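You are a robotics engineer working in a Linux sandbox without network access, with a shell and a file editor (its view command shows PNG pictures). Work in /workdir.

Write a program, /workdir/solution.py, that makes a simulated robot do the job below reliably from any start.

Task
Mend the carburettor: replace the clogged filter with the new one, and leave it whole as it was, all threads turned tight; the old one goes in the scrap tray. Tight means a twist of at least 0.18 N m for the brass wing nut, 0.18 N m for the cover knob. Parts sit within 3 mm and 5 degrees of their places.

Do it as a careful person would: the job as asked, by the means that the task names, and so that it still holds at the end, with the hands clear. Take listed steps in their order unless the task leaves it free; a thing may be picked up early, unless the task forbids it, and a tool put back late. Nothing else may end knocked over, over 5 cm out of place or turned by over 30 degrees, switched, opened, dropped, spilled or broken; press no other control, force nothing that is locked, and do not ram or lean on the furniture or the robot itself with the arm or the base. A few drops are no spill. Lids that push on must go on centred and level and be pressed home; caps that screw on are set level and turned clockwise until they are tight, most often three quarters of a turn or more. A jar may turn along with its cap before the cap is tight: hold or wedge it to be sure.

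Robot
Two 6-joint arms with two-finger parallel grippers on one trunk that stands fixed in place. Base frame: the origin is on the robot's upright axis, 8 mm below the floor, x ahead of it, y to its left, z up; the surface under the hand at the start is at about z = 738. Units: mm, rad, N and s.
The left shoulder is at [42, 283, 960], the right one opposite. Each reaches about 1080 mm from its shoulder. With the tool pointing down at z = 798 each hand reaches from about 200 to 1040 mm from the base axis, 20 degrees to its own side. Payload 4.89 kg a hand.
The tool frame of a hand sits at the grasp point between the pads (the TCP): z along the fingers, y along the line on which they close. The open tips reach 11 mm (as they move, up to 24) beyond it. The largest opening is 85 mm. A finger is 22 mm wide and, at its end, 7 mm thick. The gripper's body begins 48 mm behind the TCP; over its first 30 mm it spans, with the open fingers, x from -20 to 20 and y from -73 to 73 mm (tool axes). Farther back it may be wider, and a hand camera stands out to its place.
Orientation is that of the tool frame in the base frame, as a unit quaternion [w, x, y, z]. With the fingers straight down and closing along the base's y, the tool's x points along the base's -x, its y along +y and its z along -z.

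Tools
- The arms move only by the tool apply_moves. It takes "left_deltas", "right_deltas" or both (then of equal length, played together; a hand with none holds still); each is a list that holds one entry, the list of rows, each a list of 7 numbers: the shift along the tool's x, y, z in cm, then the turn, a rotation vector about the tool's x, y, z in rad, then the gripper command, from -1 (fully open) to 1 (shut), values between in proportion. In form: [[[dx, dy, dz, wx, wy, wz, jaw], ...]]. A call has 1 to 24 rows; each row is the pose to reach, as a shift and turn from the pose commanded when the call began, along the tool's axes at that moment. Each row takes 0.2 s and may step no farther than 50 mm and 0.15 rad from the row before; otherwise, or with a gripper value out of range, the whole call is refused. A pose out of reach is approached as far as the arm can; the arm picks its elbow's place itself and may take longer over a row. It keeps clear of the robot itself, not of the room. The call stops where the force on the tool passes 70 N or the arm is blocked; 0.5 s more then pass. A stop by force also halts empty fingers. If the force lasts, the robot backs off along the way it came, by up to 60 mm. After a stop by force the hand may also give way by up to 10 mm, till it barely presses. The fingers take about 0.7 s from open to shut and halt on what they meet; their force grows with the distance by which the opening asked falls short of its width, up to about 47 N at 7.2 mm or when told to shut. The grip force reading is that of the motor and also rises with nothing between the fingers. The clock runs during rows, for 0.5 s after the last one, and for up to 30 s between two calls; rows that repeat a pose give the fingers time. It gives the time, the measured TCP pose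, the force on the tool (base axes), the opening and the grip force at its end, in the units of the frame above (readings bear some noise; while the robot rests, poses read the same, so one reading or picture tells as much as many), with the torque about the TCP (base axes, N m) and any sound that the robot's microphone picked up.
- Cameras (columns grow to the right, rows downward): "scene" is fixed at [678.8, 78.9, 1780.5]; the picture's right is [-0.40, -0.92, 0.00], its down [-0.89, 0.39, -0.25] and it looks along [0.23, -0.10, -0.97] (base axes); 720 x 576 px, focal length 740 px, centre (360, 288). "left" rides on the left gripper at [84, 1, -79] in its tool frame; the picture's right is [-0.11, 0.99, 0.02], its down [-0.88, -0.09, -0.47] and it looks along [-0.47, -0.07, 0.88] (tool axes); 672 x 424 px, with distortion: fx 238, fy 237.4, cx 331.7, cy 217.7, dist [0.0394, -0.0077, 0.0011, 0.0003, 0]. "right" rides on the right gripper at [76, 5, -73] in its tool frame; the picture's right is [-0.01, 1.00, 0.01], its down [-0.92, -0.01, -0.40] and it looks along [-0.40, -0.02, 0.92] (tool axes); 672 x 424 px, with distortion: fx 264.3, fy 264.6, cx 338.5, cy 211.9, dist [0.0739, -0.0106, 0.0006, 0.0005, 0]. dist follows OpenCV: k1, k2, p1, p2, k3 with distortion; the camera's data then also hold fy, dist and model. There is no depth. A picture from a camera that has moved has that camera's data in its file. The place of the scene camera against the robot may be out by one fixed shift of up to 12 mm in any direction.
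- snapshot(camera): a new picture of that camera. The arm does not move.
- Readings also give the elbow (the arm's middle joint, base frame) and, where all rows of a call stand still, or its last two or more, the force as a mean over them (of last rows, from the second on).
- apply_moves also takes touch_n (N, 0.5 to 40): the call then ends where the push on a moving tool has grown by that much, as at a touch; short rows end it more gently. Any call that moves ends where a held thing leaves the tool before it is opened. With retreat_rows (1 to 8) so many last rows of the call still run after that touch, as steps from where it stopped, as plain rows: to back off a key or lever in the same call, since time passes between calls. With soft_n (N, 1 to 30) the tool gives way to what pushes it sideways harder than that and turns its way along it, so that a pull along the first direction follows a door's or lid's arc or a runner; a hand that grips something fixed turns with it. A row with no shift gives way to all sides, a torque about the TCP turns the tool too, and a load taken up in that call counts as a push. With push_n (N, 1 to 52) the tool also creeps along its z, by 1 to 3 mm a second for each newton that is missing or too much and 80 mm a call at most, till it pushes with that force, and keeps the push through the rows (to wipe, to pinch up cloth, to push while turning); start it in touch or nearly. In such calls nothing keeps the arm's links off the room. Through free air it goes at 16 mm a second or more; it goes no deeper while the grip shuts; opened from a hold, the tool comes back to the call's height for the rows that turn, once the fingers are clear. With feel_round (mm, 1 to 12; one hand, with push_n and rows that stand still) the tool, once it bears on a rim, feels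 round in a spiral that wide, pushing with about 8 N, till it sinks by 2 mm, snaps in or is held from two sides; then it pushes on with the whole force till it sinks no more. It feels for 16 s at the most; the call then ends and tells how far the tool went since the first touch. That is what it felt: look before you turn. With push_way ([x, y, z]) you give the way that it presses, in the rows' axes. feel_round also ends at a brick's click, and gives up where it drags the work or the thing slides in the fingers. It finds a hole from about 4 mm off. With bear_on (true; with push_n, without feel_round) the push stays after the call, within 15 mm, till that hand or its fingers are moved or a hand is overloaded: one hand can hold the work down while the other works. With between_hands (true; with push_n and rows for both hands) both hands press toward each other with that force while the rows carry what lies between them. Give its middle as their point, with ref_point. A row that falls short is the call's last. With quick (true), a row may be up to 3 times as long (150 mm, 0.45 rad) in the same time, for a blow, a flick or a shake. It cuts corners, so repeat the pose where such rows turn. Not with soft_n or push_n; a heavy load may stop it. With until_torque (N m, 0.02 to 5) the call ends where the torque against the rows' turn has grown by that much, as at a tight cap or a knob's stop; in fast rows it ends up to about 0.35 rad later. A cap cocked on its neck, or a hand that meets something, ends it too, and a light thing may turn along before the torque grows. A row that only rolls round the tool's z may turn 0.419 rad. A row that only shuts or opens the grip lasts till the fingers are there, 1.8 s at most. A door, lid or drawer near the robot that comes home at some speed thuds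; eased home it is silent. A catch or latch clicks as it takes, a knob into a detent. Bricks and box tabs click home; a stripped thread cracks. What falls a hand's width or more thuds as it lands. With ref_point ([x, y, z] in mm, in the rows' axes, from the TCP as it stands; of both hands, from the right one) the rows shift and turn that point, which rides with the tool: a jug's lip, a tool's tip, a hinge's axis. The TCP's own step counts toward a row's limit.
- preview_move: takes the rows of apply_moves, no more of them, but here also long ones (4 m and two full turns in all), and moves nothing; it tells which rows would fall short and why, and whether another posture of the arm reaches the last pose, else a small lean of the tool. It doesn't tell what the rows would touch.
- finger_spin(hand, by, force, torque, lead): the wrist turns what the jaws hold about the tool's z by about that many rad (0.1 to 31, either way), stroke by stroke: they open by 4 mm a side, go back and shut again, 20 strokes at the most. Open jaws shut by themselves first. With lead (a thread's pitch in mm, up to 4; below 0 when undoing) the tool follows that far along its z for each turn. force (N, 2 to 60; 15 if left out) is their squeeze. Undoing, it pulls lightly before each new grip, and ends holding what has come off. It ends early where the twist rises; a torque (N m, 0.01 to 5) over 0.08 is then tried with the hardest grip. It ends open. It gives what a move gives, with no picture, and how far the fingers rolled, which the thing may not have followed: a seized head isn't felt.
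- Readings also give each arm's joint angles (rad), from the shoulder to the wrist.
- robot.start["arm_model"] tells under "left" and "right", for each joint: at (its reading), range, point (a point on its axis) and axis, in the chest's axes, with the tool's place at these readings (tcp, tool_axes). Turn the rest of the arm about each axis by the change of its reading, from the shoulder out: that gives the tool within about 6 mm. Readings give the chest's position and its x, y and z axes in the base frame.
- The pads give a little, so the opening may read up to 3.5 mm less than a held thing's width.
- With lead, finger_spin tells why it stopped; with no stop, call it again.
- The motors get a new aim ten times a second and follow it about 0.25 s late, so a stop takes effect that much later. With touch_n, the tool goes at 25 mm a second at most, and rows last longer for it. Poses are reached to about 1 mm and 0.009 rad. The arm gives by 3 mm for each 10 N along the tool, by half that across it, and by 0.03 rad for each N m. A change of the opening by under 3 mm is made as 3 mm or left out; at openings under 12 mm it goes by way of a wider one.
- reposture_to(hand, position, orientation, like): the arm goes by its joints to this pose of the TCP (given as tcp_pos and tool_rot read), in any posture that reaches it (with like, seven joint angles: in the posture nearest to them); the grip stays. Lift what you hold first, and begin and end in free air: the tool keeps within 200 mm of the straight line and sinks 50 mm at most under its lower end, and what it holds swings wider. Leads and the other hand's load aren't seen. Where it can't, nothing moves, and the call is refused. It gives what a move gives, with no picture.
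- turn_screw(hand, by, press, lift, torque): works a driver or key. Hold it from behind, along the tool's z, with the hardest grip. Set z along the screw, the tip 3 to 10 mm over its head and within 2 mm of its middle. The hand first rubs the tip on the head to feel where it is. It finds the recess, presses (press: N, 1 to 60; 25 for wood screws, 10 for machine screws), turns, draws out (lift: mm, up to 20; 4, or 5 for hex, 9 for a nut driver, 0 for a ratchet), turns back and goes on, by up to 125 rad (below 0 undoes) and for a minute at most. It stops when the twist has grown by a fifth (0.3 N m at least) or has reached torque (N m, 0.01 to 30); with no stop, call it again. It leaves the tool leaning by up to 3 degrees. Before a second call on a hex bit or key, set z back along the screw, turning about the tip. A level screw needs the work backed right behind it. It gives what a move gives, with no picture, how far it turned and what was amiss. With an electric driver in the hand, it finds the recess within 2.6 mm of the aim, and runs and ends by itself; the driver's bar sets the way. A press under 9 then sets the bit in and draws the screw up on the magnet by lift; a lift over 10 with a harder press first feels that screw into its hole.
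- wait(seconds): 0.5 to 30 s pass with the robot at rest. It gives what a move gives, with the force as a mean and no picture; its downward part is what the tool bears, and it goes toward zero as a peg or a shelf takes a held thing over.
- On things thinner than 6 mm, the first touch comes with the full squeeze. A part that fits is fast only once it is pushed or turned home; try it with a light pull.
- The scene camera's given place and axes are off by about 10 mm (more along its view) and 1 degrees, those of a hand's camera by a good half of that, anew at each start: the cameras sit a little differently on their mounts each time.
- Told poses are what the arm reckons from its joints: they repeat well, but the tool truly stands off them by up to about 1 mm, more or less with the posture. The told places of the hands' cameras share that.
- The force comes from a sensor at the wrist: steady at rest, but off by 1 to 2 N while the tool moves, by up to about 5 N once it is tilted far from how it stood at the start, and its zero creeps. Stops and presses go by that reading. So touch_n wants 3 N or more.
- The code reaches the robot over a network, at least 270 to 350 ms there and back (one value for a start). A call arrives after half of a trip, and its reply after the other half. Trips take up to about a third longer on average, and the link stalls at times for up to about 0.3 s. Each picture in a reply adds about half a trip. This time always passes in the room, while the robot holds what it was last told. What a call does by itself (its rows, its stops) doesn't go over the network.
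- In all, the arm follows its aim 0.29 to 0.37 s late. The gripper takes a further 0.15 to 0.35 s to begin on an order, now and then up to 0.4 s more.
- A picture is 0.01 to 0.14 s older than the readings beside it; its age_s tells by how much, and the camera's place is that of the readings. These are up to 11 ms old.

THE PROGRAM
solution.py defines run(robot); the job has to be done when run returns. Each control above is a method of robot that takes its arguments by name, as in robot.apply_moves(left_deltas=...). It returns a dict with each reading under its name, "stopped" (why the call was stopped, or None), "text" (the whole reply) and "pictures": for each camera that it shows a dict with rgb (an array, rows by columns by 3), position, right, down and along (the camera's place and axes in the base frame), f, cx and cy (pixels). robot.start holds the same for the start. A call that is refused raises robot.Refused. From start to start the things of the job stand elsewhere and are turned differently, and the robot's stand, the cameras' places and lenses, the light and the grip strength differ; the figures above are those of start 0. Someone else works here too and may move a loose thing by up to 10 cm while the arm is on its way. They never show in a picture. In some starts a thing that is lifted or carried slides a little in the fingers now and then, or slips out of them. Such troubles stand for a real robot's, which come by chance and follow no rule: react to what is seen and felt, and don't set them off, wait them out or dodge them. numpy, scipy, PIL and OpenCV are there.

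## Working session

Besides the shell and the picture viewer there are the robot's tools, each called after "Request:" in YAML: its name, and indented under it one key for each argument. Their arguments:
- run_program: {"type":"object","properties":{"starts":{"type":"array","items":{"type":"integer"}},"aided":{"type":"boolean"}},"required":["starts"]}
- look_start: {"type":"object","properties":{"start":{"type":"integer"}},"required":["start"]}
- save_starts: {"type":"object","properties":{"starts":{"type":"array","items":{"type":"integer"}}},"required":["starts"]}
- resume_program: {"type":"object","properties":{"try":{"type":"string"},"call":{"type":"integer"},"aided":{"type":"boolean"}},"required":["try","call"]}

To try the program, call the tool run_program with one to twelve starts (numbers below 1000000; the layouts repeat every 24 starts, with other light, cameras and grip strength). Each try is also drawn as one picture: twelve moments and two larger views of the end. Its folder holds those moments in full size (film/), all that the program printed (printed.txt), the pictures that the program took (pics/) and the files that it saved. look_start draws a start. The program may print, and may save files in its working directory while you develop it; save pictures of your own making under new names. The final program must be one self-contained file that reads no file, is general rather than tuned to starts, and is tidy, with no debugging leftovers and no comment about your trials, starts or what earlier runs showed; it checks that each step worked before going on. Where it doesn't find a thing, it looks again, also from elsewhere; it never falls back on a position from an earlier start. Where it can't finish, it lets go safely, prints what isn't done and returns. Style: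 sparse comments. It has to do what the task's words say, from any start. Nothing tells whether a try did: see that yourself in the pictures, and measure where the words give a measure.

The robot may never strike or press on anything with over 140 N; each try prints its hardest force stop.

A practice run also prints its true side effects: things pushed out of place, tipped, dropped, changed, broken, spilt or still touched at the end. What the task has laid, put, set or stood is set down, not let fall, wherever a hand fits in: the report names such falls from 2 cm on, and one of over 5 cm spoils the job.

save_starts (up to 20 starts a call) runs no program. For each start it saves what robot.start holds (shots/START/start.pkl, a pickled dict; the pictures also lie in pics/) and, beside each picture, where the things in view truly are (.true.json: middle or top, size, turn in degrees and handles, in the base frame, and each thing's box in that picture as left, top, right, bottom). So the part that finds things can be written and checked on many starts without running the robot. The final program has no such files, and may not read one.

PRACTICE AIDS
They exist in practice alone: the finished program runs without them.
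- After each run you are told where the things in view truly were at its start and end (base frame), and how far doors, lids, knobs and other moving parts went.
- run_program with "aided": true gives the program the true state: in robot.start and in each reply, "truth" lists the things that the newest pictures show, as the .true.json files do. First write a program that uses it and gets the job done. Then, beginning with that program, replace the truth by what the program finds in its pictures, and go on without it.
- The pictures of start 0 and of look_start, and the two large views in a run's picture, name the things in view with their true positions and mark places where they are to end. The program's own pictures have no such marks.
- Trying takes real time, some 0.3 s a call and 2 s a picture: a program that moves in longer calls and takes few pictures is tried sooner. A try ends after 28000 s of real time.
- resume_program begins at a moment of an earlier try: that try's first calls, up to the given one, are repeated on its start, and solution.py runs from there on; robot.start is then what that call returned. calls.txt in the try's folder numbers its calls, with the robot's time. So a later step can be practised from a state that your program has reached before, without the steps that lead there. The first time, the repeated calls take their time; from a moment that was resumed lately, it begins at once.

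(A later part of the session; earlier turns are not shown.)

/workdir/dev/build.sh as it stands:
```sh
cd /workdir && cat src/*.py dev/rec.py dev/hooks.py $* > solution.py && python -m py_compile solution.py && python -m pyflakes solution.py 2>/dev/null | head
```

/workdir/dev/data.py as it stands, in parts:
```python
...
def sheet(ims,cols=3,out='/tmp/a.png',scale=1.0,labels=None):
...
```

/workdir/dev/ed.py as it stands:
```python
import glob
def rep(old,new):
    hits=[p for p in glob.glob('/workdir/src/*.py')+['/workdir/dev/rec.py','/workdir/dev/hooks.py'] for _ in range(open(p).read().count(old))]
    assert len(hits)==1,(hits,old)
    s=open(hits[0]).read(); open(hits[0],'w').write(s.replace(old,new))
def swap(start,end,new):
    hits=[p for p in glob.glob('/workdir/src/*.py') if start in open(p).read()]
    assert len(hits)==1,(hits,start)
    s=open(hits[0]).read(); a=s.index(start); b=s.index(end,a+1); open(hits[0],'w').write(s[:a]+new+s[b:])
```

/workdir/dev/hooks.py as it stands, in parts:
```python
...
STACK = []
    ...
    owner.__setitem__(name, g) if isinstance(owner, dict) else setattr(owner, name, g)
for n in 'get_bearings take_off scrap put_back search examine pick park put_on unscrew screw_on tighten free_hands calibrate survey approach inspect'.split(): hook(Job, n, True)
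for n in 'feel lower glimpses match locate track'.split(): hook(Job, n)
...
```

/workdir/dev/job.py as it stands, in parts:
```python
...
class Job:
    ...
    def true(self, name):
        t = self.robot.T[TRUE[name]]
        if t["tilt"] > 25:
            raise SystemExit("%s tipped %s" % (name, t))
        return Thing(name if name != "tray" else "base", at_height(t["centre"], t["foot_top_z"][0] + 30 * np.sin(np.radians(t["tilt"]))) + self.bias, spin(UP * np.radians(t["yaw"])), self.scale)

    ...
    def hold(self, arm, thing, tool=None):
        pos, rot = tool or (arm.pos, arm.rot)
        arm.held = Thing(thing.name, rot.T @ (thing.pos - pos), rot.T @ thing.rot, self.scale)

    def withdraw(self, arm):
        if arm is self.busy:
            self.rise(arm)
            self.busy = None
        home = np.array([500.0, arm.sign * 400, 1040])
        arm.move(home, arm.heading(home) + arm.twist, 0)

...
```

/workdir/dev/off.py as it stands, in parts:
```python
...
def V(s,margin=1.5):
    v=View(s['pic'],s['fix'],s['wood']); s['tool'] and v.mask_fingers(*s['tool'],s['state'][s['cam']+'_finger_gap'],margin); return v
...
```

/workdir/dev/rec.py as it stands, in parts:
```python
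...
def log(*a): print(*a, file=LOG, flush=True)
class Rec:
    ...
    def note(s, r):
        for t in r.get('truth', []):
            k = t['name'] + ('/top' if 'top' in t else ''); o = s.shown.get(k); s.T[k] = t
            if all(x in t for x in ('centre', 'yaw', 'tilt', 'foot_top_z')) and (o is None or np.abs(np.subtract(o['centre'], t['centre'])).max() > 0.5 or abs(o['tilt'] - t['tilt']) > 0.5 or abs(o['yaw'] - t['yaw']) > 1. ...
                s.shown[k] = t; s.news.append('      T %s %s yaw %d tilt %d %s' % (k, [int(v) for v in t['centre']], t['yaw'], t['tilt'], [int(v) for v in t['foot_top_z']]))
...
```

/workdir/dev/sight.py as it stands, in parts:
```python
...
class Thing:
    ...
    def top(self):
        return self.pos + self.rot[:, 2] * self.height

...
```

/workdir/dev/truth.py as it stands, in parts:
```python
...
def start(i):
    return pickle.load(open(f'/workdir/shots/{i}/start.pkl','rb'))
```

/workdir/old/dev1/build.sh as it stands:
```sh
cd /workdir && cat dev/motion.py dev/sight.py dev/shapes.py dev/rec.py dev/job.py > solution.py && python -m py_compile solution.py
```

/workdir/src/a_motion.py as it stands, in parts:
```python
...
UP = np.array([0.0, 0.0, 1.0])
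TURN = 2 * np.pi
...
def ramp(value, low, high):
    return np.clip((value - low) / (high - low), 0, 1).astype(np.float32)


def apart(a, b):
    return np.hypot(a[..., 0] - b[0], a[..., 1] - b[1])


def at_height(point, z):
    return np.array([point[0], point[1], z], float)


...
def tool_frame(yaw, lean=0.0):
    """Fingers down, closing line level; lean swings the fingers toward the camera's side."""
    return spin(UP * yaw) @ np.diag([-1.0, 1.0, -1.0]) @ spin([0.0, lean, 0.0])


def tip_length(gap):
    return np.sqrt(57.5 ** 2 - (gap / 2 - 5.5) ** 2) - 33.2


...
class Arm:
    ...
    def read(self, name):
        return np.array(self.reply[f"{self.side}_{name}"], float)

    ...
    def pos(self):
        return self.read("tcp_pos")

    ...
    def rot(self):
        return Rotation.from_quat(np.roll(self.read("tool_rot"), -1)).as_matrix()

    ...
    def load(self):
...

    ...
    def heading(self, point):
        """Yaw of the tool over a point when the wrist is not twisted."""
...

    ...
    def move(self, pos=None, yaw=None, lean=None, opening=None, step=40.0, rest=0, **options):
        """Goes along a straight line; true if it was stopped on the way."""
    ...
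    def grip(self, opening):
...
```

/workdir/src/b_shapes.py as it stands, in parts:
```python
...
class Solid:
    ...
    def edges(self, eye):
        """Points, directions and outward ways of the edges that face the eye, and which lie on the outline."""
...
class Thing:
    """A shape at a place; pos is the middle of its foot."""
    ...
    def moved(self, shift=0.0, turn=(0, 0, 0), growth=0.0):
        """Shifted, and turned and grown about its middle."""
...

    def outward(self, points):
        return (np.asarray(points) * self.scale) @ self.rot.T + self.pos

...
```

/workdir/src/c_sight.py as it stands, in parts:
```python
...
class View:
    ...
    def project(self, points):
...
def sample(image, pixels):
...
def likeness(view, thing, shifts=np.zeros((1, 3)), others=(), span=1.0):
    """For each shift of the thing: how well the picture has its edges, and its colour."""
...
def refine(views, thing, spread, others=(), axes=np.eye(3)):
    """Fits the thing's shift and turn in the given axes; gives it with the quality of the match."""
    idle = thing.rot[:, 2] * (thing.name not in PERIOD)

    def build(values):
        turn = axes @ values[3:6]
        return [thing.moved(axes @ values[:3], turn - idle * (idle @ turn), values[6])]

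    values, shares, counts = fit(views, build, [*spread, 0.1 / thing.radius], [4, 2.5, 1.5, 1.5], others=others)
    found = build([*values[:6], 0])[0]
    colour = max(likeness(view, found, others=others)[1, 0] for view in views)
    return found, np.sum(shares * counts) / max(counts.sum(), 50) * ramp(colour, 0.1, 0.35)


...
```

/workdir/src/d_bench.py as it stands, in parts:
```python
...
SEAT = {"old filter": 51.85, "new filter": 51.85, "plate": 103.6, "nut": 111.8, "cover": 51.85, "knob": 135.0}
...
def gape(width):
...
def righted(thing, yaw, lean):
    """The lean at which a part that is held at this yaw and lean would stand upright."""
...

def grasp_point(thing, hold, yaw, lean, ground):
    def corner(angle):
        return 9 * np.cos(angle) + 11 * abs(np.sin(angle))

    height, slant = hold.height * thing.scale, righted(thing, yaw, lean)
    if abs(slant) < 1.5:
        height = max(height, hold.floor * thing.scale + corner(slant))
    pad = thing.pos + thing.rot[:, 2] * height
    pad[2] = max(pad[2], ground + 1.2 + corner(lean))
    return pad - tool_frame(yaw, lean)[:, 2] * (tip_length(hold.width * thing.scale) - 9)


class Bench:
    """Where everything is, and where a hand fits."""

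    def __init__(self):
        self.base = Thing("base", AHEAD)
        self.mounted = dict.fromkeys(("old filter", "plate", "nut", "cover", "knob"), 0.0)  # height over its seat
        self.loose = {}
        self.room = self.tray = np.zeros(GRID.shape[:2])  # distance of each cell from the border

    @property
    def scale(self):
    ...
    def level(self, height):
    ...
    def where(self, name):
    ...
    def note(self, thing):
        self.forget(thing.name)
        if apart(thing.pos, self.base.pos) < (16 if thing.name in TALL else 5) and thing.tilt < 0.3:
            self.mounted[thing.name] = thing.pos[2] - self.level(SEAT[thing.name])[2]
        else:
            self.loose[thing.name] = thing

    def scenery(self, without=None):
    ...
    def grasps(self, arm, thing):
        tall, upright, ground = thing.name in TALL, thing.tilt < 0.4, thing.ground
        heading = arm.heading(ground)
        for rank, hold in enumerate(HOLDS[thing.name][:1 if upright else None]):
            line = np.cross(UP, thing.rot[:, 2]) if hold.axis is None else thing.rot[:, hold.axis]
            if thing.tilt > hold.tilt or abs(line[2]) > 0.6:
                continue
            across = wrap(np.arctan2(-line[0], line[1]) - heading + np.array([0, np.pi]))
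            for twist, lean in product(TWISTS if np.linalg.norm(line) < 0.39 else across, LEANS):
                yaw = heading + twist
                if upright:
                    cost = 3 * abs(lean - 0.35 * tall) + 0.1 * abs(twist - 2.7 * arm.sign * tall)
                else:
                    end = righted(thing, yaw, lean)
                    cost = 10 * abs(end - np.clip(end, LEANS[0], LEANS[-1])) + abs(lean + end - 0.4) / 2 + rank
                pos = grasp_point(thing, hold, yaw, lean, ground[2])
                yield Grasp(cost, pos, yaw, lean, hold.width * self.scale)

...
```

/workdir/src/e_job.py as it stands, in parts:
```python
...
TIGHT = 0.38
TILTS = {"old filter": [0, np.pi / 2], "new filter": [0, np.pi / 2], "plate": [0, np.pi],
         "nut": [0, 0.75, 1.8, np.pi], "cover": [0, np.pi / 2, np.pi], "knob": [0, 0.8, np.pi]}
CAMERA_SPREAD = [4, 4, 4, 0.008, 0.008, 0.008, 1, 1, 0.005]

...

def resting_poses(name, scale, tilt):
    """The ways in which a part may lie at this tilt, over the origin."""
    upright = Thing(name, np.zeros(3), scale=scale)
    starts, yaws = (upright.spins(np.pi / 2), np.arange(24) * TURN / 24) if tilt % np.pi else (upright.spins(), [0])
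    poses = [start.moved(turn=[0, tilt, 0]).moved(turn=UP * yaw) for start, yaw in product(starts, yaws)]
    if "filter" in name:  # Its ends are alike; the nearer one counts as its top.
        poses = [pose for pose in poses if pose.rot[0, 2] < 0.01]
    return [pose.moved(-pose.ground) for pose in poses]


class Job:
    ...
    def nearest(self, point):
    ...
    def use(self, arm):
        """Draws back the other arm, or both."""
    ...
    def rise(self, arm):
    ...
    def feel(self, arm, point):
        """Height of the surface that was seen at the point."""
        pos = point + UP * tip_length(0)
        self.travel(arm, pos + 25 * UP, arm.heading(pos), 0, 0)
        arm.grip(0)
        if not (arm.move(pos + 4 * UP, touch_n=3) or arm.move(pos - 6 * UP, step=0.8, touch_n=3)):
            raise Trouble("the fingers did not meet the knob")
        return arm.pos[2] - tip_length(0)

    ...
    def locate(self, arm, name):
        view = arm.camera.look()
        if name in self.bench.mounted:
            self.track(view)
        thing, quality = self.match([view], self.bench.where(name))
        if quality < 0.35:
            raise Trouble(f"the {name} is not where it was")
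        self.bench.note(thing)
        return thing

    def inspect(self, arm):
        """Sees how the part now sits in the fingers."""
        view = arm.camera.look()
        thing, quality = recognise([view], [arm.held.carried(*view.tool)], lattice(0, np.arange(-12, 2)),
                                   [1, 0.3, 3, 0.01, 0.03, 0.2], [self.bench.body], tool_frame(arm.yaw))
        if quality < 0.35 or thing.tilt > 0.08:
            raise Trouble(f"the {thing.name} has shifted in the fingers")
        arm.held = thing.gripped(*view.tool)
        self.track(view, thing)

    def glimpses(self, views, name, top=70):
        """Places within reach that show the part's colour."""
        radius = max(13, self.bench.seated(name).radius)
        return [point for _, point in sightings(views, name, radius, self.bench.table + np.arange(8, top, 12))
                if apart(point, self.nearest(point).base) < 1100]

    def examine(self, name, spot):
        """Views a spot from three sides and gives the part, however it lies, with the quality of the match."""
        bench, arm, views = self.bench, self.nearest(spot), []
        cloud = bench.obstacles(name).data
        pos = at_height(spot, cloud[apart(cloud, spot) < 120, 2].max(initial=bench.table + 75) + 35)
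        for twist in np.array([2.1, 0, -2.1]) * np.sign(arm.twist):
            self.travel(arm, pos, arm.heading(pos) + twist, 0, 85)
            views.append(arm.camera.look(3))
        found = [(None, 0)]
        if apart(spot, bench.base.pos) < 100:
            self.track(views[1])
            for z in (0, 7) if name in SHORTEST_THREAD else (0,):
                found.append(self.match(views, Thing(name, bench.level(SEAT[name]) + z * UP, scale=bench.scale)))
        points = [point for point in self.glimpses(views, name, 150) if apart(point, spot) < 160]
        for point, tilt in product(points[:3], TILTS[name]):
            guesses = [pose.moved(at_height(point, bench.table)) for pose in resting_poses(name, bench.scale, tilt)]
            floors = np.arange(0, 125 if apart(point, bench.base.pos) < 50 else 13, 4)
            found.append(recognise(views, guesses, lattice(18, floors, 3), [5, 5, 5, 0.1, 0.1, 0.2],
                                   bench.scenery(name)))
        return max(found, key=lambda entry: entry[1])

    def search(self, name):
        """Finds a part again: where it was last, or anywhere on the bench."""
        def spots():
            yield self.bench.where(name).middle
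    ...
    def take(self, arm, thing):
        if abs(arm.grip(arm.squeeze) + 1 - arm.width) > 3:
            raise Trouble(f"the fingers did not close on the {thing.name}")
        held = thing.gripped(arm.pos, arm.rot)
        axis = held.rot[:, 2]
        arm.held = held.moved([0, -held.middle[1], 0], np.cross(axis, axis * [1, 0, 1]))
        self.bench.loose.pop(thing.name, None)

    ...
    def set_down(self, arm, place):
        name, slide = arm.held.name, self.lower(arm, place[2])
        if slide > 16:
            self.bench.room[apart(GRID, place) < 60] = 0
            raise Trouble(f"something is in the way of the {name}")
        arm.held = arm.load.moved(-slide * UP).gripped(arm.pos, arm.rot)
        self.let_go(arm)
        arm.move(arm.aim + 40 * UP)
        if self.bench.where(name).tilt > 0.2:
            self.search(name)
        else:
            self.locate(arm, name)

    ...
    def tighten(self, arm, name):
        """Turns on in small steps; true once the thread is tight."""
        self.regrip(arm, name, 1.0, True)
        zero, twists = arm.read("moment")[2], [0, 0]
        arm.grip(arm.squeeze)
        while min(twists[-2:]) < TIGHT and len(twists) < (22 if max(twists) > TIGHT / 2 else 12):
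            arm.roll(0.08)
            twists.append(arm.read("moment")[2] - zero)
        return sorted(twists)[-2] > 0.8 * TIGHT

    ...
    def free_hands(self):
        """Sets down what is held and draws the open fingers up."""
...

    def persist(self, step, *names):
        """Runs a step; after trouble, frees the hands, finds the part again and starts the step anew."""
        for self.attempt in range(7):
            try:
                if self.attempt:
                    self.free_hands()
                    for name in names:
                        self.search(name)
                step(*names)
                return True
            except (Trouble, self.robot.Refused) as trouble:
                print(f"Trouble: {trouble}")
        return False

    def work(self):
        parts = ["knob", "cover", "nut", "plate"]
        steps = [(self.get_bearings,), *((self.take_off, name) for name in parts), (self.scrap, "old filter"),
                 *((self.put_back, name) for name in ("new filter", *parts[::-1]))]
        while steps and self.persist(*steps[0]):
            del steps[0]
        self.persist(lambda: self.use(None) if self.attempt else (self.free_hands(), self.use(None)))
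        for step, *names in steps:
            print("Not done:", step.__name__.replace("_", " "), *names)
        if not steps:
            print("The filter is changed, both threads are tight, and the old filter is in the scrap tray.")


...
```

View /tmp/a.png

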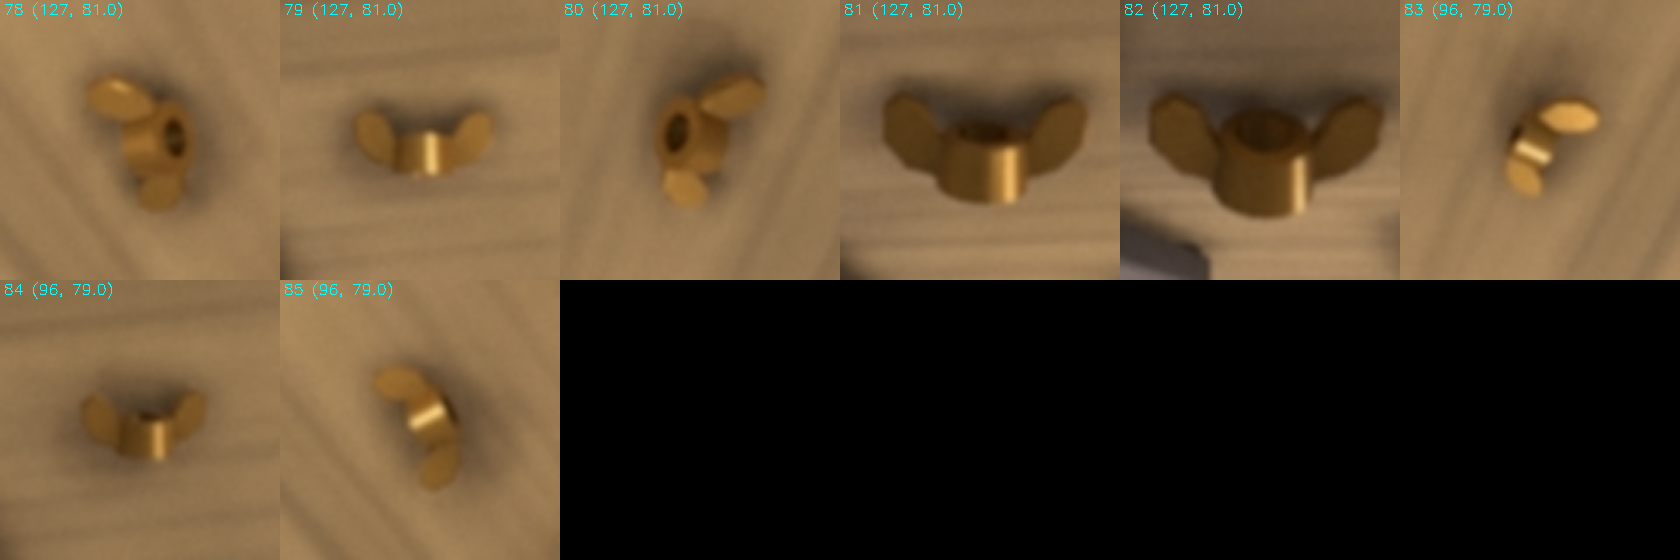

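```bash
cd /workdir && for d in runs/0[12]*; do f=$d/log.txt; [ -f $f ] && grep -A2 "left the tool" $f | head -3 | sed -e 's/ q6.*//' -e 's/  */ /g' | cut -c1-130 | sed "s#^#${d#runs/} #"; done; sed -n 505,530p runs/026_start52/log.txt | cut -c1-170; grep -n "= examine\|= glimpses\|T new" runs/026_start52/log.txt | tail -12 | cut -c1-200
```

```text
021_start1011  #208 t387 r n8 [122.2 278.65 44.34 -0.14 0. 0.38 -0.29] p [838.3, -219.3, 937.1]
021_start1011  T clogged filter [834, -161, 761] yaw -171 tilt 0 [735, 787]
021_start1011  T air cleaner leaflet [1236, -106, 868] yaw -90 tilt 0 [735, 1000]
021_start12  #180 t336 l n2 [ 0. 0. -52.41 0. 0. -0. -0.35] {'touch_n': 9} p [906.7, 166.4, 901.8]
021_start12 TROUBLE the plate slipped out of the fingers
021_start12  #181 snap left trouble (shot 44)
021_start21  #268 t507 l n4 [ 0. 0. -154.07 0. 0. -0. -0.27] p [685.4, 68.6, 905.3]
021_start21  T filter end plate [684, 69, 738] yaw -115 tilt 0 [734, 742]
021_start21 TROUBLE the plate slipped out of the fingers
026_start49  #309 t594 l n7 [-74.77 245.59 0. 0. 0. -0.3 -0.16] p [743.1, 60.9, 909.0]
026_start49  T filter end plate [697, 9, 741] yaw -59 tilt 0 [737, 745]
026_start49 TROUBLE Trouble the plate slipped out of the fingers in ['put_back(plate)', 'put_on(plate)']
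026_start52  #281 t528 l n9 [ 56.76 322.34 20.72 -0.14 -0. 0.37 -0.15] p [853.4, 199.9, 931.9]
026_start52  T new filter [875, 248, 766] yaw 75 tilt 16 [733, 799]
026_start52 TROUBLE Trouble the new filter slipped out of the fingers in ['put_back(new filter)', 'put_on(new filter)']
026_start56  #350 t678 l n5 [ 0. 0. -162.78 0. 0. 0. 1. ] p [672.8, 196.5, 928.5]
026_start56  T brass wing nut [706, 192, 746] yaw 81 tilt 127 [734, 758]
026_start56 TROUBLE Trouble the nut slipped out of the fingers in ['put_back(nut)', 'put_on(nut)']
   #279 t524 l  n1 [ 0.    0.    0.    0.    0.    0.   -0.15]  p [881.3, 353.4, 793.4] q6 2.674 F [-1.45, 0.13, 0.67] M [-0.03, -0.16, 0.0] g 54.0 25.3 
= pick(new filter [826.45  28.14 869.07]) left
   #280 t526 l  n4 [  47.27    0.   -129.48    0.      0.      0.     -0.15]  p [881.1, 353.7, 932.1] q6 2.674 F [-0.4, -0.2, -1.1] M [0.0, -0.09, -0.01] g 54.0 25.5 
      T new filter [885, 352, 907] yaw 107 tilt 0 [884, 931]
   #281 t528 l  n9 [ 56.76 322.34  20.72  -0.14  -0.     0.37  -0.15]  p [853.4, 199.9, 931.9] q6 2.672 F [-0.2, 0.7, -0.7] M [-0.14, -0.04, -0.04] g 48.7 0.2 ['heard: th
      T new filter [875, 248, 766] yaw 75 tilt 16 [733, 799]
TROUBLE Trouble the new filter slipped out of the fingers in ['put_back(new filter)', 'put_on(new filter)']
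> free_hands()
   #282 t530 l  n1 [ 0.   0.   0.   0.   0.   0.  -0.7]  p [853.5, 200.1, 932.1] q6 2.674 F [-0.08, 0.55, -0.71] M [-0.14, -0.05, -0.05] g 72.7 0.0 
> search(new filter)
>> examine(new filter [856.85 197.68 907.83])
   #283 t532 l  n6 [-5.68 -0.01 27.55 -0.1  -0.34  0.59 -1.  ]  p [856.8, 197.7, 903.8] q6 2.1 F [-1.3, -0.9, -0.3] M [0.1, -0.16, -0.04] g 84.7 0.1 
   #284 t533 l  n2 [ 0.    0.   57.28  0.    0.    0.   -1.  ]  p [857.1, 197.5, 846.3] q6 2.101 F [-0.8, -0.1, 0.0] M [-0.01, -0.09, -0.03] g 84.7 0.0 
   #285 snap left search(new filter) examine(new filter [856.85 197.68 907.83]) (shot 62)
   #286 t535 l  n2 [  0.     0.   -57.28   0.     0.    -0.    -1.  ]  p [856.5, 197.8, 903.6] q6 2.101 F [-1.3, 0.4, -0.5] M [-0.06, -0.18, -0.04] g 84.7 0.3 
   #287 t537 l  n6 [ 0.   0.   0.   0.   0.   2.1 -1. ]  p [856.6, 198.3, 903.9] q6 -0.003 F [-0.4, 0.3, -0.4] M [-0.06, -0.06, -0.05] g 84.7 0.1 
   #288 t538 l  n1 [ 0.  0.  0.  0.  0. -0. -1.]  p [856.5, 197.9, 904.0] q6 0.0 F [-1.1, 0.1, -0.4] M [-0.05, -0.15, -0.04] g 84.7 0.2 
   #289 t540 l  n2 [ 0.    0.   57.28  0.    0.    0.   -1.  ]  p [856.5, 198.0, 847.3] q6 0.0 F [-1.9, -0.6, -0.8] M [0.06, -0.25, -0.03] g 84.7 0.1 
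   #290 snap left search(new filter) examine(new filter [856.85 197.68 907.83]) (shot 63)
   #291 t541 l  n2 [  0.     0.   -57.28   0.     0.    -0.    -1.  ]  p [856.6, 198.0, 903.8] q6 0.0 F [-0.7, -0.5, -1.1] M [0.05, -0.08, -0.03] g 84.7 0.1 
   #292 t544 l  n6 [ 0.   0.   0.   0.   0.   2.1 -1. ]  p [856.8, 197.9, 903.8] q6 -2.105 F [-1.4, 0.3, 0.4] M [-0.07, -0.18, -0.04] g 84.7 0.1 
   #293 t545 l  n1 [ 0.  0.  0.  0.  0. -0. -1.]  p [856.9, 197.9, 904.2] q6 -2.101 F [-0.85, -0.33, 0.4] M [0.01, -0.09, -0.04] g 84.7 0.0 
   #294 t546 l  n2 [ 0.    0.   57.28  0.    0.    0.   -1.  ]  p [857.1, 197.8, 847.0] q6 -2.101 F [-1.7, -0.3, 0.0] M [0.01, -0.24, -0.04] g 84.7 0.0 
   #295 snap left search(new filter) examine(new filter [856.85 197.68 907.83]) (shot 64)
= glimpses((v62 v63 v64) new filter 150) ([876.   258.   744.79] [840.    63.   756.79])
  refine (<new filter [871.2 244.4 740.3] tilt 0.04 yaw -0.03> 0.33)
449:= examine(new filter [885.   357.   765.35]) (<new filter [884.5 351.6 745.7] tilt 0.01 yaw -0.16> 0.60)
482:= glimpses((v57 v58 v59) new filter 150) ([885.   351.   744.79] [1071.    693.    744.79])
487:= examine(new filter [884.72 351.64 769.46]) (<new filter [884.7 351.5 745.8] tilt 0.00 yaw 0.02> 0.80)
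508:      T new filter [885, 352, 907] yaw 107 tilt 0 [884, 931]
510:      T new filter [875, 248, 766] yaw 75 tilt 16 [733, 799]
529:= glimpses((v62 v63 v64) new filter 150) ([876.   258.   744.79] [840.    63.   756.79])
538:= examine(new filter [856.85 197.68 907.83]) (<new filter [871.2 244.4 740.3] tilt 0.04 yaw -0.03> 0.33)
554:= glimpses((v65 v66 v67) new filter 150) ([837.    60.   756.79] [873.   249.   744.79] [885.   201.   840.79])
563:= examine(new filter [870.4  244.   763.86]) (<new filter [872.3 245.6 740.3] tilt 0.06 yaw -0.00> 0.37)
576:= glimpses((v68 v69 v70) new filter) ([870.   252.   768.79] [ 840.   -750.    804.79] [813.   273.   804.79] [1086.   -750.    792.79] [ 966.   -750.    792.79] [654.   -24.   744.79])
592:= glimpses((v71 v72 v73) new filter 150) ([837.    60.   756.79] [873.   246.   744.79] [885.   204.   840.79])
601:= examine(new filter [870.   252.   768.79]) (<new filter [872.4 245.4 740.2] tilt 0.06 yaw 0.03> 0.36)
```

View /workdir/runs/026_start52/film.png

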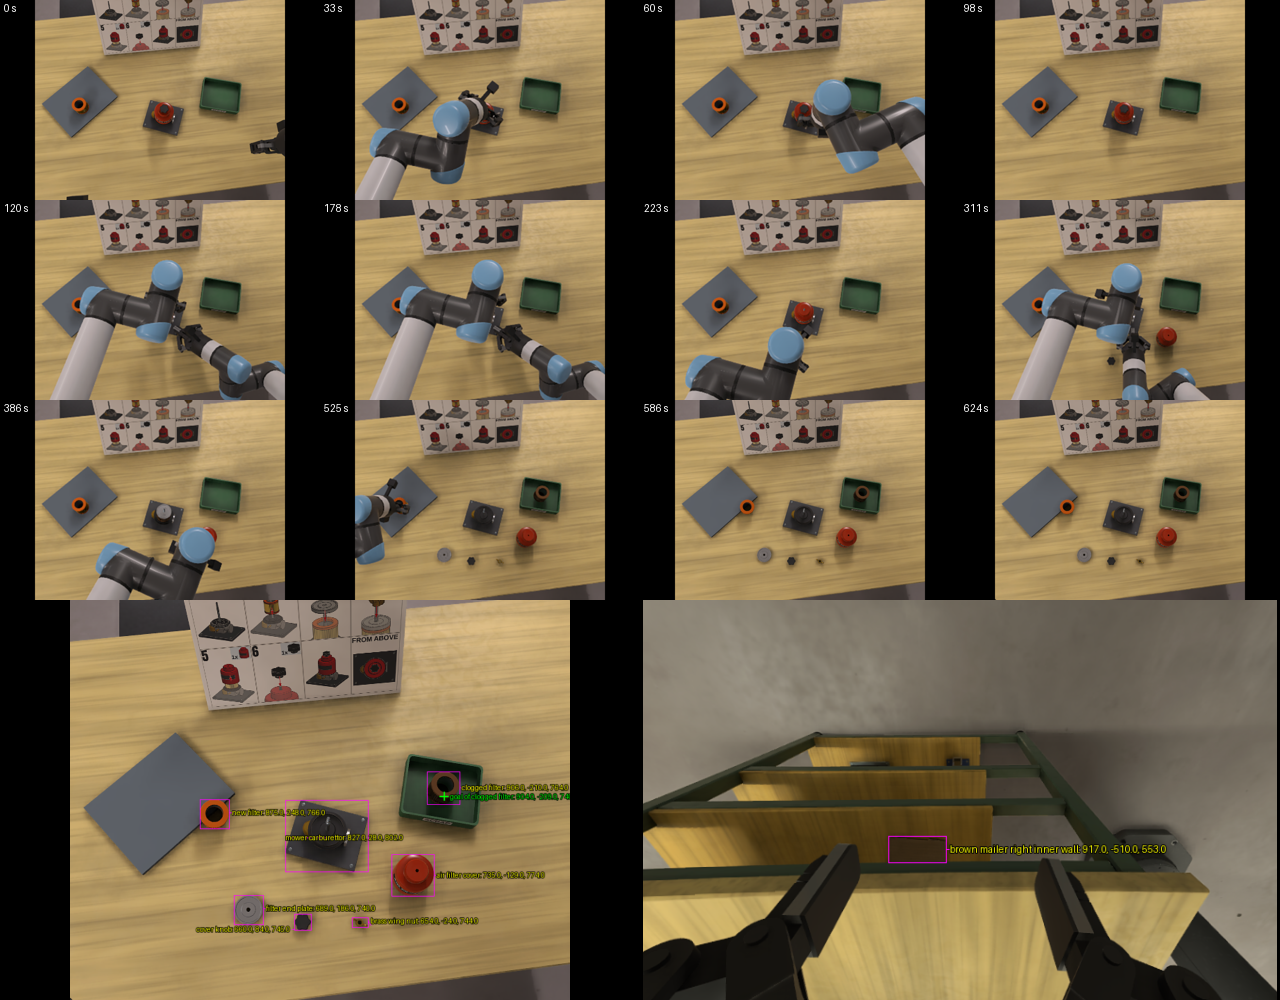

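```bash
cd /workdir && cat > /tmp/e5.py <<'E'
import json,glob,numpy as np,collections
for n in range(24):
    T={}
    for f in glob.glob(f'shots/{n}/pics/*.true.json'):
        j=json.load(open(f)); j=j if isinstance(j,list) else j.get('things',j)
        for t in j: T[t['name']+('/top' if 'top' in t else '')]=t
    c=np.array(T['mower carburettor']['centre'])
    o=[]
    for k,t in T.items():
        p=np.array(t.get('centre',t.get('top')))
        if k in('new filter','scrap tray','air cleaner leaflet'): o.append('%s %d'%(k[:5],np.hypot(*(p-c)[:2])))
        elif np.hypot(*(p-c)[:2])>5 and p[2]>700 and np.hypot(*(p-c)[:2])<900: o.append('%s %s %s'%(k[:14],p.astype(int).tolist(),np.array(t.get('size',[])).astype(int).tolist()))
    print(n,c[:2],'; '.join(o)[:330])
E
python /tmp/e5.py
```

```text
0 [858.  23.] new f 297; scrap tray/top [1010, -253, 742] [157, 110]; air cleaner bo [942, 347, 743] [239, 201, 9]
1 [837. 160.] new f 190; scrap tray/top [922, -103, 741] [142, 118]; air cleaner bo [966, 389, 742] [247, 203, 9]
2 [864.  39.] new f 268; scrap tray/top [914, -271, 731] [139, 113]; scrap 314
3 [781. -36.] new f 193; scrap tray/top [967, -300, 739] [155, 128]
4 [827.  28.] new f 329; scrap tray/top [904, -209, 740] [143, 117]; scrap 249
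5 [837. 135.] new f 249; scrap tray/top [946, -122, 729] [147, 112]; scrap 279
6 [830.  99.] new f 296; scrap tray/top [965, -89, 727] [159, 121]; air cleaner bo [967, 437, 727] [230, 215, 9]
7 [832. 184.] new f 186; scrap tray/top [887, -90, 730] [152, 117]; scrap 279; air cleaner bo [925, 494, 731] [252, 208, 9]
8 [805.  77.] new f 220; scrap tray/top [922, -118, 743] [152, 112]
9 [808.  90.] new f 274; scrap tray/top [923, -143, 727] [148, 110]; scrap 259
10 [918. 169.] new f 276; scrap tray/top [974, -120, 741] [143, 116]; air cleaner bo [890, 434, 741] [258, 214, 9]
11 [837. 100.] new f 273; scrap tray/top [892, -145, 732] [152, 113]; air cleaner bo [908, 394, 732] [233, 209, 8]; scrap 251
12 [906. 167.] new f 258; scrap tray/top [1011, -56, 738] [155, 116]
13 [823. 157.] new f 225; scrap tray/top [860, -85, 740] [154, 111]; scrap 244; air cleaner bo [826, 453, 740] [228, 197, 8]
14 [864. 186.] new f 240; scrap tray/top [1001, -55, 729] [154, 125]
15 [756. -43.] new f 310; scrap tray/top [844, -298, 737] [144, 122]; scrap 269
16 [828.  96.] new f 279; scrap tray/top [977, -141, 728] [151, 117]
17 [909. 231.] new f 205; scrap tray/top [1016, -29, 729] [139, 127]; air cleaner bo [996, 500, 730] [253, 194, 10]
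18 [871. 108.] new f 276; scrap tray/top [1031, -115, 727] [145, 126]
19 [815. -95.] new f 219; scrap tray/top [859, -389, 725] [151, 111]
20 [861.  -9.] new f 209; scrap tray/top [910, -268, 725] [148, 122]; air cleaner bo [941, 256, 725] [238, 186, 9]
21 [865.  68.] new f 295; scrap tray/top [893, -168, 738] [140, 109]
22 [882. 230.] new f 244; scrap tray/top [1012, 13, 736] [151, 115]
23 [870. 160.] new f 217; scrap tray/top [1012, -96, 725] [141, 127]
```

```bash
cd /workdir && python - <<'E'
exec(open('dev/ed.py').read())
rep("np.array([2.1, 0, -2.1]) * np.sign(arm.twist)","np.copysign(2.1, arm.twist) * np.array([1, 0, -1])")
rep('''        arm.grip(arm.squeeze)
        while min(twists[-2:])''','''        arm.grip(0)
        while min(twists[-2:])''')
rep("> 0.8 * TIGHT","> 0.72 * TIGHT")
rep('''        """Places within reach that show the part's colour."""''','''        """Places round the carburettor that show the part's colour."""''')
rep("                if apart(point, self.nearest(point).base) < 1100]","                if apart(point, self.bench.base.pos) < 500 and apart(point, self.nearest(point).base) < 1100]")
rep('''    def outward(self, points):''','''    def levelled(self):
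        """Set exactly upright or upside down, if it nearly is."""
        axis = self.rot[:, 2]
        return self.moved(turn=np.cross(axis, UP) * axis[2]) if np.sin(self.tilt) < 0.085 else self

    def outward(self, points):''')
rep('''            self.mounted[thing.name] = thing.pos[2] - self.level(SEAT[thing.name])[2]
        else:
            self.loose[thing.name] = thing
''','''            self.mounted[thing.name] = max(thing.pos[2] - self.level(SEAT[thing.name])[2], -1)
        else:
            self.loose[thing.name] = thing.levelled()
''')
rep('''        self.bench.note(thing)
        return thing

    def inspect''','''        self.bench.note(thing)
        return thing.levelled()

    def inspect''')
rep("if quality < 0.35 or thing.tilt > 0.08:","if quality < 0.35 or thing.tilt > 0.13:")
swap("def grasp_point(","\n\nclass Bench",'''def grasp_point(thing, hold, yaw, lean, ground):
    """The TCP that sets the pads on the hold: by their middle, or near the ground by their lowest corner."""
    def corner(angle):
        return tool_frame(yaw, angle) @ [-11 * np.sign(angle), 0, 9]

    height, slant = hold.height * thing.scale, righted(thing, yaw, lean)
    if abs(slant) < 1.5:
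        height = max(height, hold.floor * thing.scale - corner(slant)[2])
    pad = thing.pos + thing.rot[:, 2] * height
    pad += corner(lean) * max(ground + 1.2 - pad[2] - corner(lean)[2], 0) / corner(lean)[2]
    return pad - tool_frame(yaw, lean)[:, 2] * (tip_length(hold.width * thing.scale) - 9)
''')
rep('''        self.persist(lambda: self.use(None) if self.attempt else (self.free_hands(), self.use(None)))
''','''        self.persist(self.withdraw)
''')
rep('''    def persist(self''','''    def withdraw(self):
        self.free_hands()
        self.use(None)

    def persist(self''')
rep('''    return found, np.sum(shares * counts) / max(counts.sum(), 50) * ramp(colour, 0.1, 0.35)''','''    whole = sum(len(view.edges(found)[0]) for view in views)
    return found, np.sum(shares * counts) / max(counts.sum(), whole * least, 50) * ramp(colour, 0.1, 0.35)''')
rep('''    colour = max(likeness(view, found''','''    least = 0 if thing.name == "base" else 0.65  # share of the edges that has to be in sight
    colour = max(likeness(view, found''')
swap("TILTS = {","CAMERA_SPREAD =",'''TILTS = {"old filter": [0, 0.25, np.pi / 2], "new filter": [0, 0.25, np.pi / 2], "plate": [0, 0.3],
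         "nut": [0, 0.6, 1.68, 2.2, np.pi], "cover": [0, 0.25, np.pi / 2, np.pi], "knob": [0, 0.85, np.pi / 2, np.pi]}
''')
rep('''def resting_poses(''','''def ring_strength(views, plate):
    """How much the ring that is pressed into the plate's top stands out on the face that lies up."""
    angle, radius = np.meshgrid(np.arange(0, TURN, 0.1), np.arange(11, 25, 0.5))
    face = plate.outward(np.dstack([radius * np.cos(angle), radius * np.sin(angle), np.full_like(angle, 7)]))
    shade = np.hstack([sample(view.shades, view.project(face))[..., 2] for view in views])
    lines = np.abs(shade[:-6] - 2 * shade[3:-3] + shade[6:])
    return np.median(lines[:11].max(0)) / (np.median(lines[11:].max(0)) + 0.005)


def resting_poses(''')
E
cat > /tmp/e4.py <<'E'
exec(open('/workdir/dev/ev.py').read())
for d in [x[:-10] for x in sorted(glob.glob('runs/02[2-6]_*/shots.pkl'))]:
    S=load(d); R=collections.defaultdict(list)
    for k,s in enumerate(S):
        if 'examine(plate' in s['tag'] or ('locate' in s['tag'] and 'plate)' in s['tag'] and 'plate' in s['loose']):
            t=s['T']['filter end plate']
            th=Thing('plate',[*t['centre'][:2],t['foot_top_z'][0]],scale=s['base']['scale'])
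            R[t['tilt']].append(ring_strength([V(s)],th))
    print(d,{k:np.percentile(v,[0,50,100]).round(1) for k,v in R.items()})
E
python /tmp/e4.py
```

```text
runs/022_start9 {}
runs/023_start9 {}
runs/024_start0 {0: array([3.1, 4.9, 9.9])}
runs/024_start10 {0: array([1.5, 1.6, 1.9])}
runs/024_start22 {0: array([2.1, 2.1, 2.1])}
runs/024_start9 {0: array([ 4.6,  4.8, 12.2])}
runs/025_start10 {}
runs/026_start10 {0: array([3. , 4.1, 6.2])}
runs/026_start22 {0: array([0.8, 1.6, 3.6])}
runs/026_start49 {0: array([ 1.5,  5.5, 30.2]), 180: array([0.6, 0.7, 1. ])}
runs/026_start51 {0: array([ 2.7,  7.4, 14.8])}
runs/026_start54 {0: array([0.9, 1.1, 1.2])}
runs/026_start55 {0: array([ 1.7,  3.3, 16.9]), 180: array([0.6, 0.7, 0.7])}
runs/026_start56 {0: array([0.9, 1.4, 3. ])}
runs/026_start61 {0: array([ 6.9,  8. , 11. ])}
runs/026_start62 {0: array([ 3.4,  4.1, 11.6])}
runs/026_start63 {0: array([3.2, 3.6, 6.2])}
runs/026_start67 {0: array([7.4, 7.8, 8. ])}
```

```bash
cd /workdir && cat > /tmp/e4.py <<'E'
exec(open('/workdir/dev/ev.py').read())
L=[]
for d in [x[:-10] for x in sorted(glob.glob('runs/02[2-6]_*/shots.pkl'))]:
    S=load(d)
    for k,s in enumerate(S):
        if 'examine(plate' in s['tag'] or ('locate' in s['tag'] and 'plate)' in s['tag'] and 'plate' in s['loose']):
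            t=s['T']['filter end plate']
            th=Thing('plate',[*t['centre'][:2],t['foot_top_z'][0]],scale=s['base']['scale']); v=V(s)
            c=v.project(th.middle).astype(int)
            if t['tilt']==0: L.append((ring_strength([v],th),s['pic']['rgb'][max(0,c[1]-80):c[1]+80,max(0,c[0]-80):c[0]+80].copy(),d[-2:]+':%d'%k))
L.sort(key=lambda x:x[0]); L=L[:12]
sheet([x[1] for x in L],6,scale=1.8,labels=['%s %.1f'%(x[2],x[0]) for x in L])
E
python /tmp/e4.py
```

```text
(no output)
```

View /tmp/a.png

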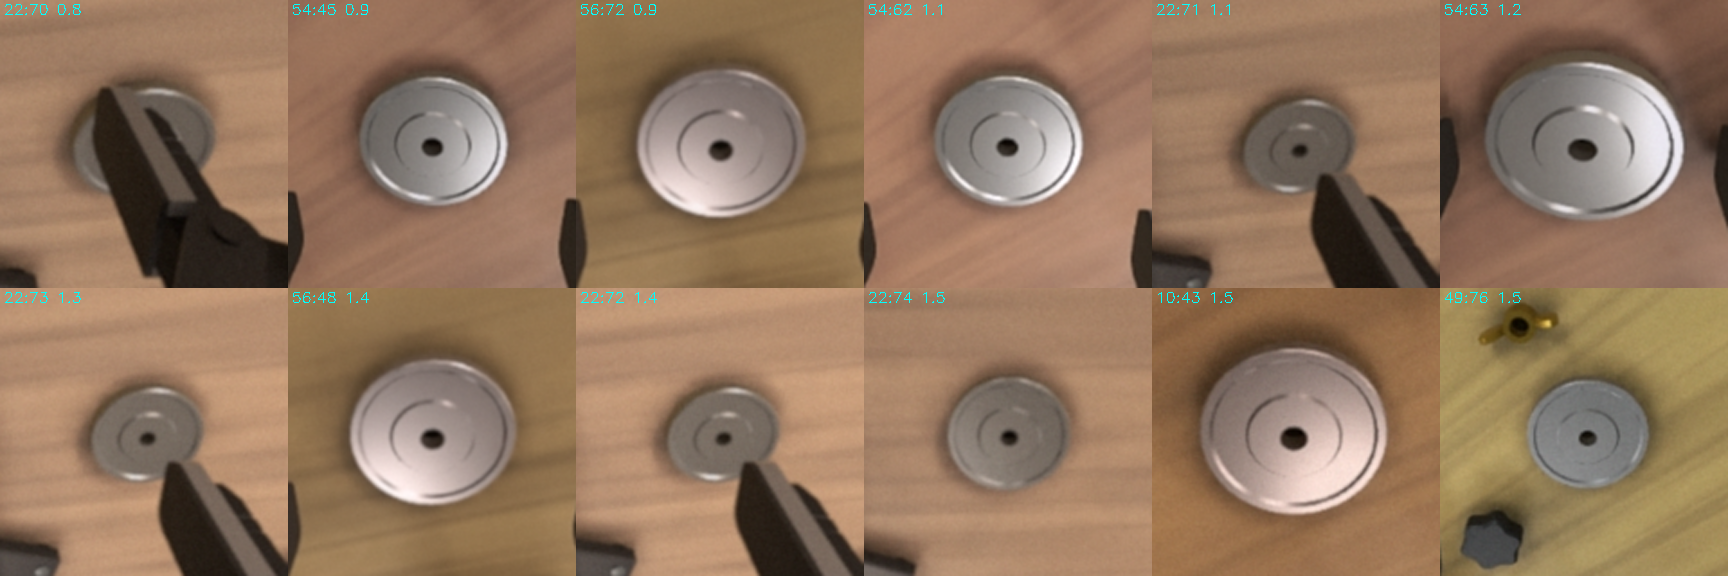

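```bash
cd /workdir && python - <<'E'
exec(open('dev/ed.py').read())
rep("np.arange(11, 25, 0.5))","np.arange(10, 23, 0.5))")
rep('''    lines = np.abs(shade[:-6] - 2 * shade[3:-3] + shade[6:])
    return np.median(lines[:11].max(0)) / (np.median(lines[11:].max(0)) + 0.005)''','''    lines = np.percentile(np.abs(shade[:-6] - 2 * shade[3:-3] + shade[6:]), 70, axis=1)
    return lines.max() / (lines.min() + 0.005)''')
E
cat > /tmp/e4.py <<'E'
exec(open('/workdir/dev/ev.py').read())
R=collections.defaultdict(list)
for d in [x[:-10] for x in sorted(glob.glob('runs/02[2-6]_*/shots.pkl'))]:
    S=load(d)
    for k,s in enumerate(S):
        if 'examine(plate' in s['tag'] or ('locate' in s['tag'] and 'plate)' in s['tag'] and 'plate' in s['loose']):
            t=s['T']['filter end plate']
            th=Thing('plate',[*t['centre'][:2],t['foot_top_z'][0]],scale=s['base']['scale'])
            R[t['tilt']].append(ring_strength([V(s)],th))
print({k:np.sort(v)[:14].round(1) for k,v in R.items()})
E
python /tmp/e4.py
```

```text
{0: array([2.2, 5.1, 5.6, 6.2, 6.2, 6.4, 6.6, 6.7, 6.9, 7. , 7. , 7.3, 7.3, 7.6], dtype=float32), 180: array([0.8, 0.8, 0.9, 0.9, 0.9, 1. , 1. , 1. , 1. , 1. , 1. , 1. , 1. , 1.1], dtype=float32)}
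```

```bash
cd /workdir && python - <<'E'
exec(open('dev/ed.py').read())
rep('''def ring_strength(views, plate):
    """How much the ring that is pressed into the plate's top stands out on the face that lies up."""''','''def shows_ring(views, plate):
    """Whether the face that lies up has the ring that is pressed into the plate's top."""''')
rep("return lines.max() / (lines.min() + 0.005)","return lines.max() > 2.2 * (lines.min() + 0.005)")
rep('''                                   bench.scenery(name)))
        return max(found, key=lambda entry: entry[1])
''','''                                   bench.scenery(name)))
        thing, quality = max(found, key=lambda entry: entry[1])
        if thing and name == "plate" and not shows_ring(views, thing):
            thing = thing.moved(turn=thing.rot[:, 0] * np.pi)
        return thing, quality
''')
rep("+ abs(lean + end - 0.4) / 2 + rank","+ abs(lean + 0.2) + rank")
rep("if self.bench.where(name).tilt > 0.2:","if self.bench.where(name).tilt > 0.2 or arm.lean > 0.8:")
rep("for n in 'get_bearings take_off","for n in 'fetch get_bearings take_off")
E
cat > dev/drops.py <<'E'

_carry = Job.carry; DROPPED = set(); RNG = []
def carry(s, arm, goal, above, lean):
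    if not RNG: RNG.append(np.random.default_rng(int(sum(s.robot.start['left_tcp_pos']) * 10)))
    rng = RNG[0]; name = arm.held.name; key = STACK[0]
    if name not in DROPPED and key not in DROPPED and (DROPPED.add(key) or rng.random() < (0.3 if 'take_off' in key else 0.45) * DROP.get(name, 1)):
        DROPPED.add(name); s.rise(arm)
        lean0 = arm.lean; share = rng.uniform(0, 0.85) if 'put_back' in key else rng.uniform(0.1, 0.9)
        pos = arm.aim + at_height(goal - arm.load.pos, 0) * share
        tip = rng.uniform(-0.6, 1.0) if rng.random() < 0.75 else lean0
        log('DROP', name, share, tip)
        arm.move(pos + 15 * UP, arm.heading(pos) + arm.twist, tip)
        arm.grip(gape(arm.width))
    return _carry(s, arm, goal, above, lean)
Job.carry = carry
DROP = {'nut': 1.7, 'knob': 1.7}
E
sh dev/build.sh dev/drops.py
```

```text
(no output)
```

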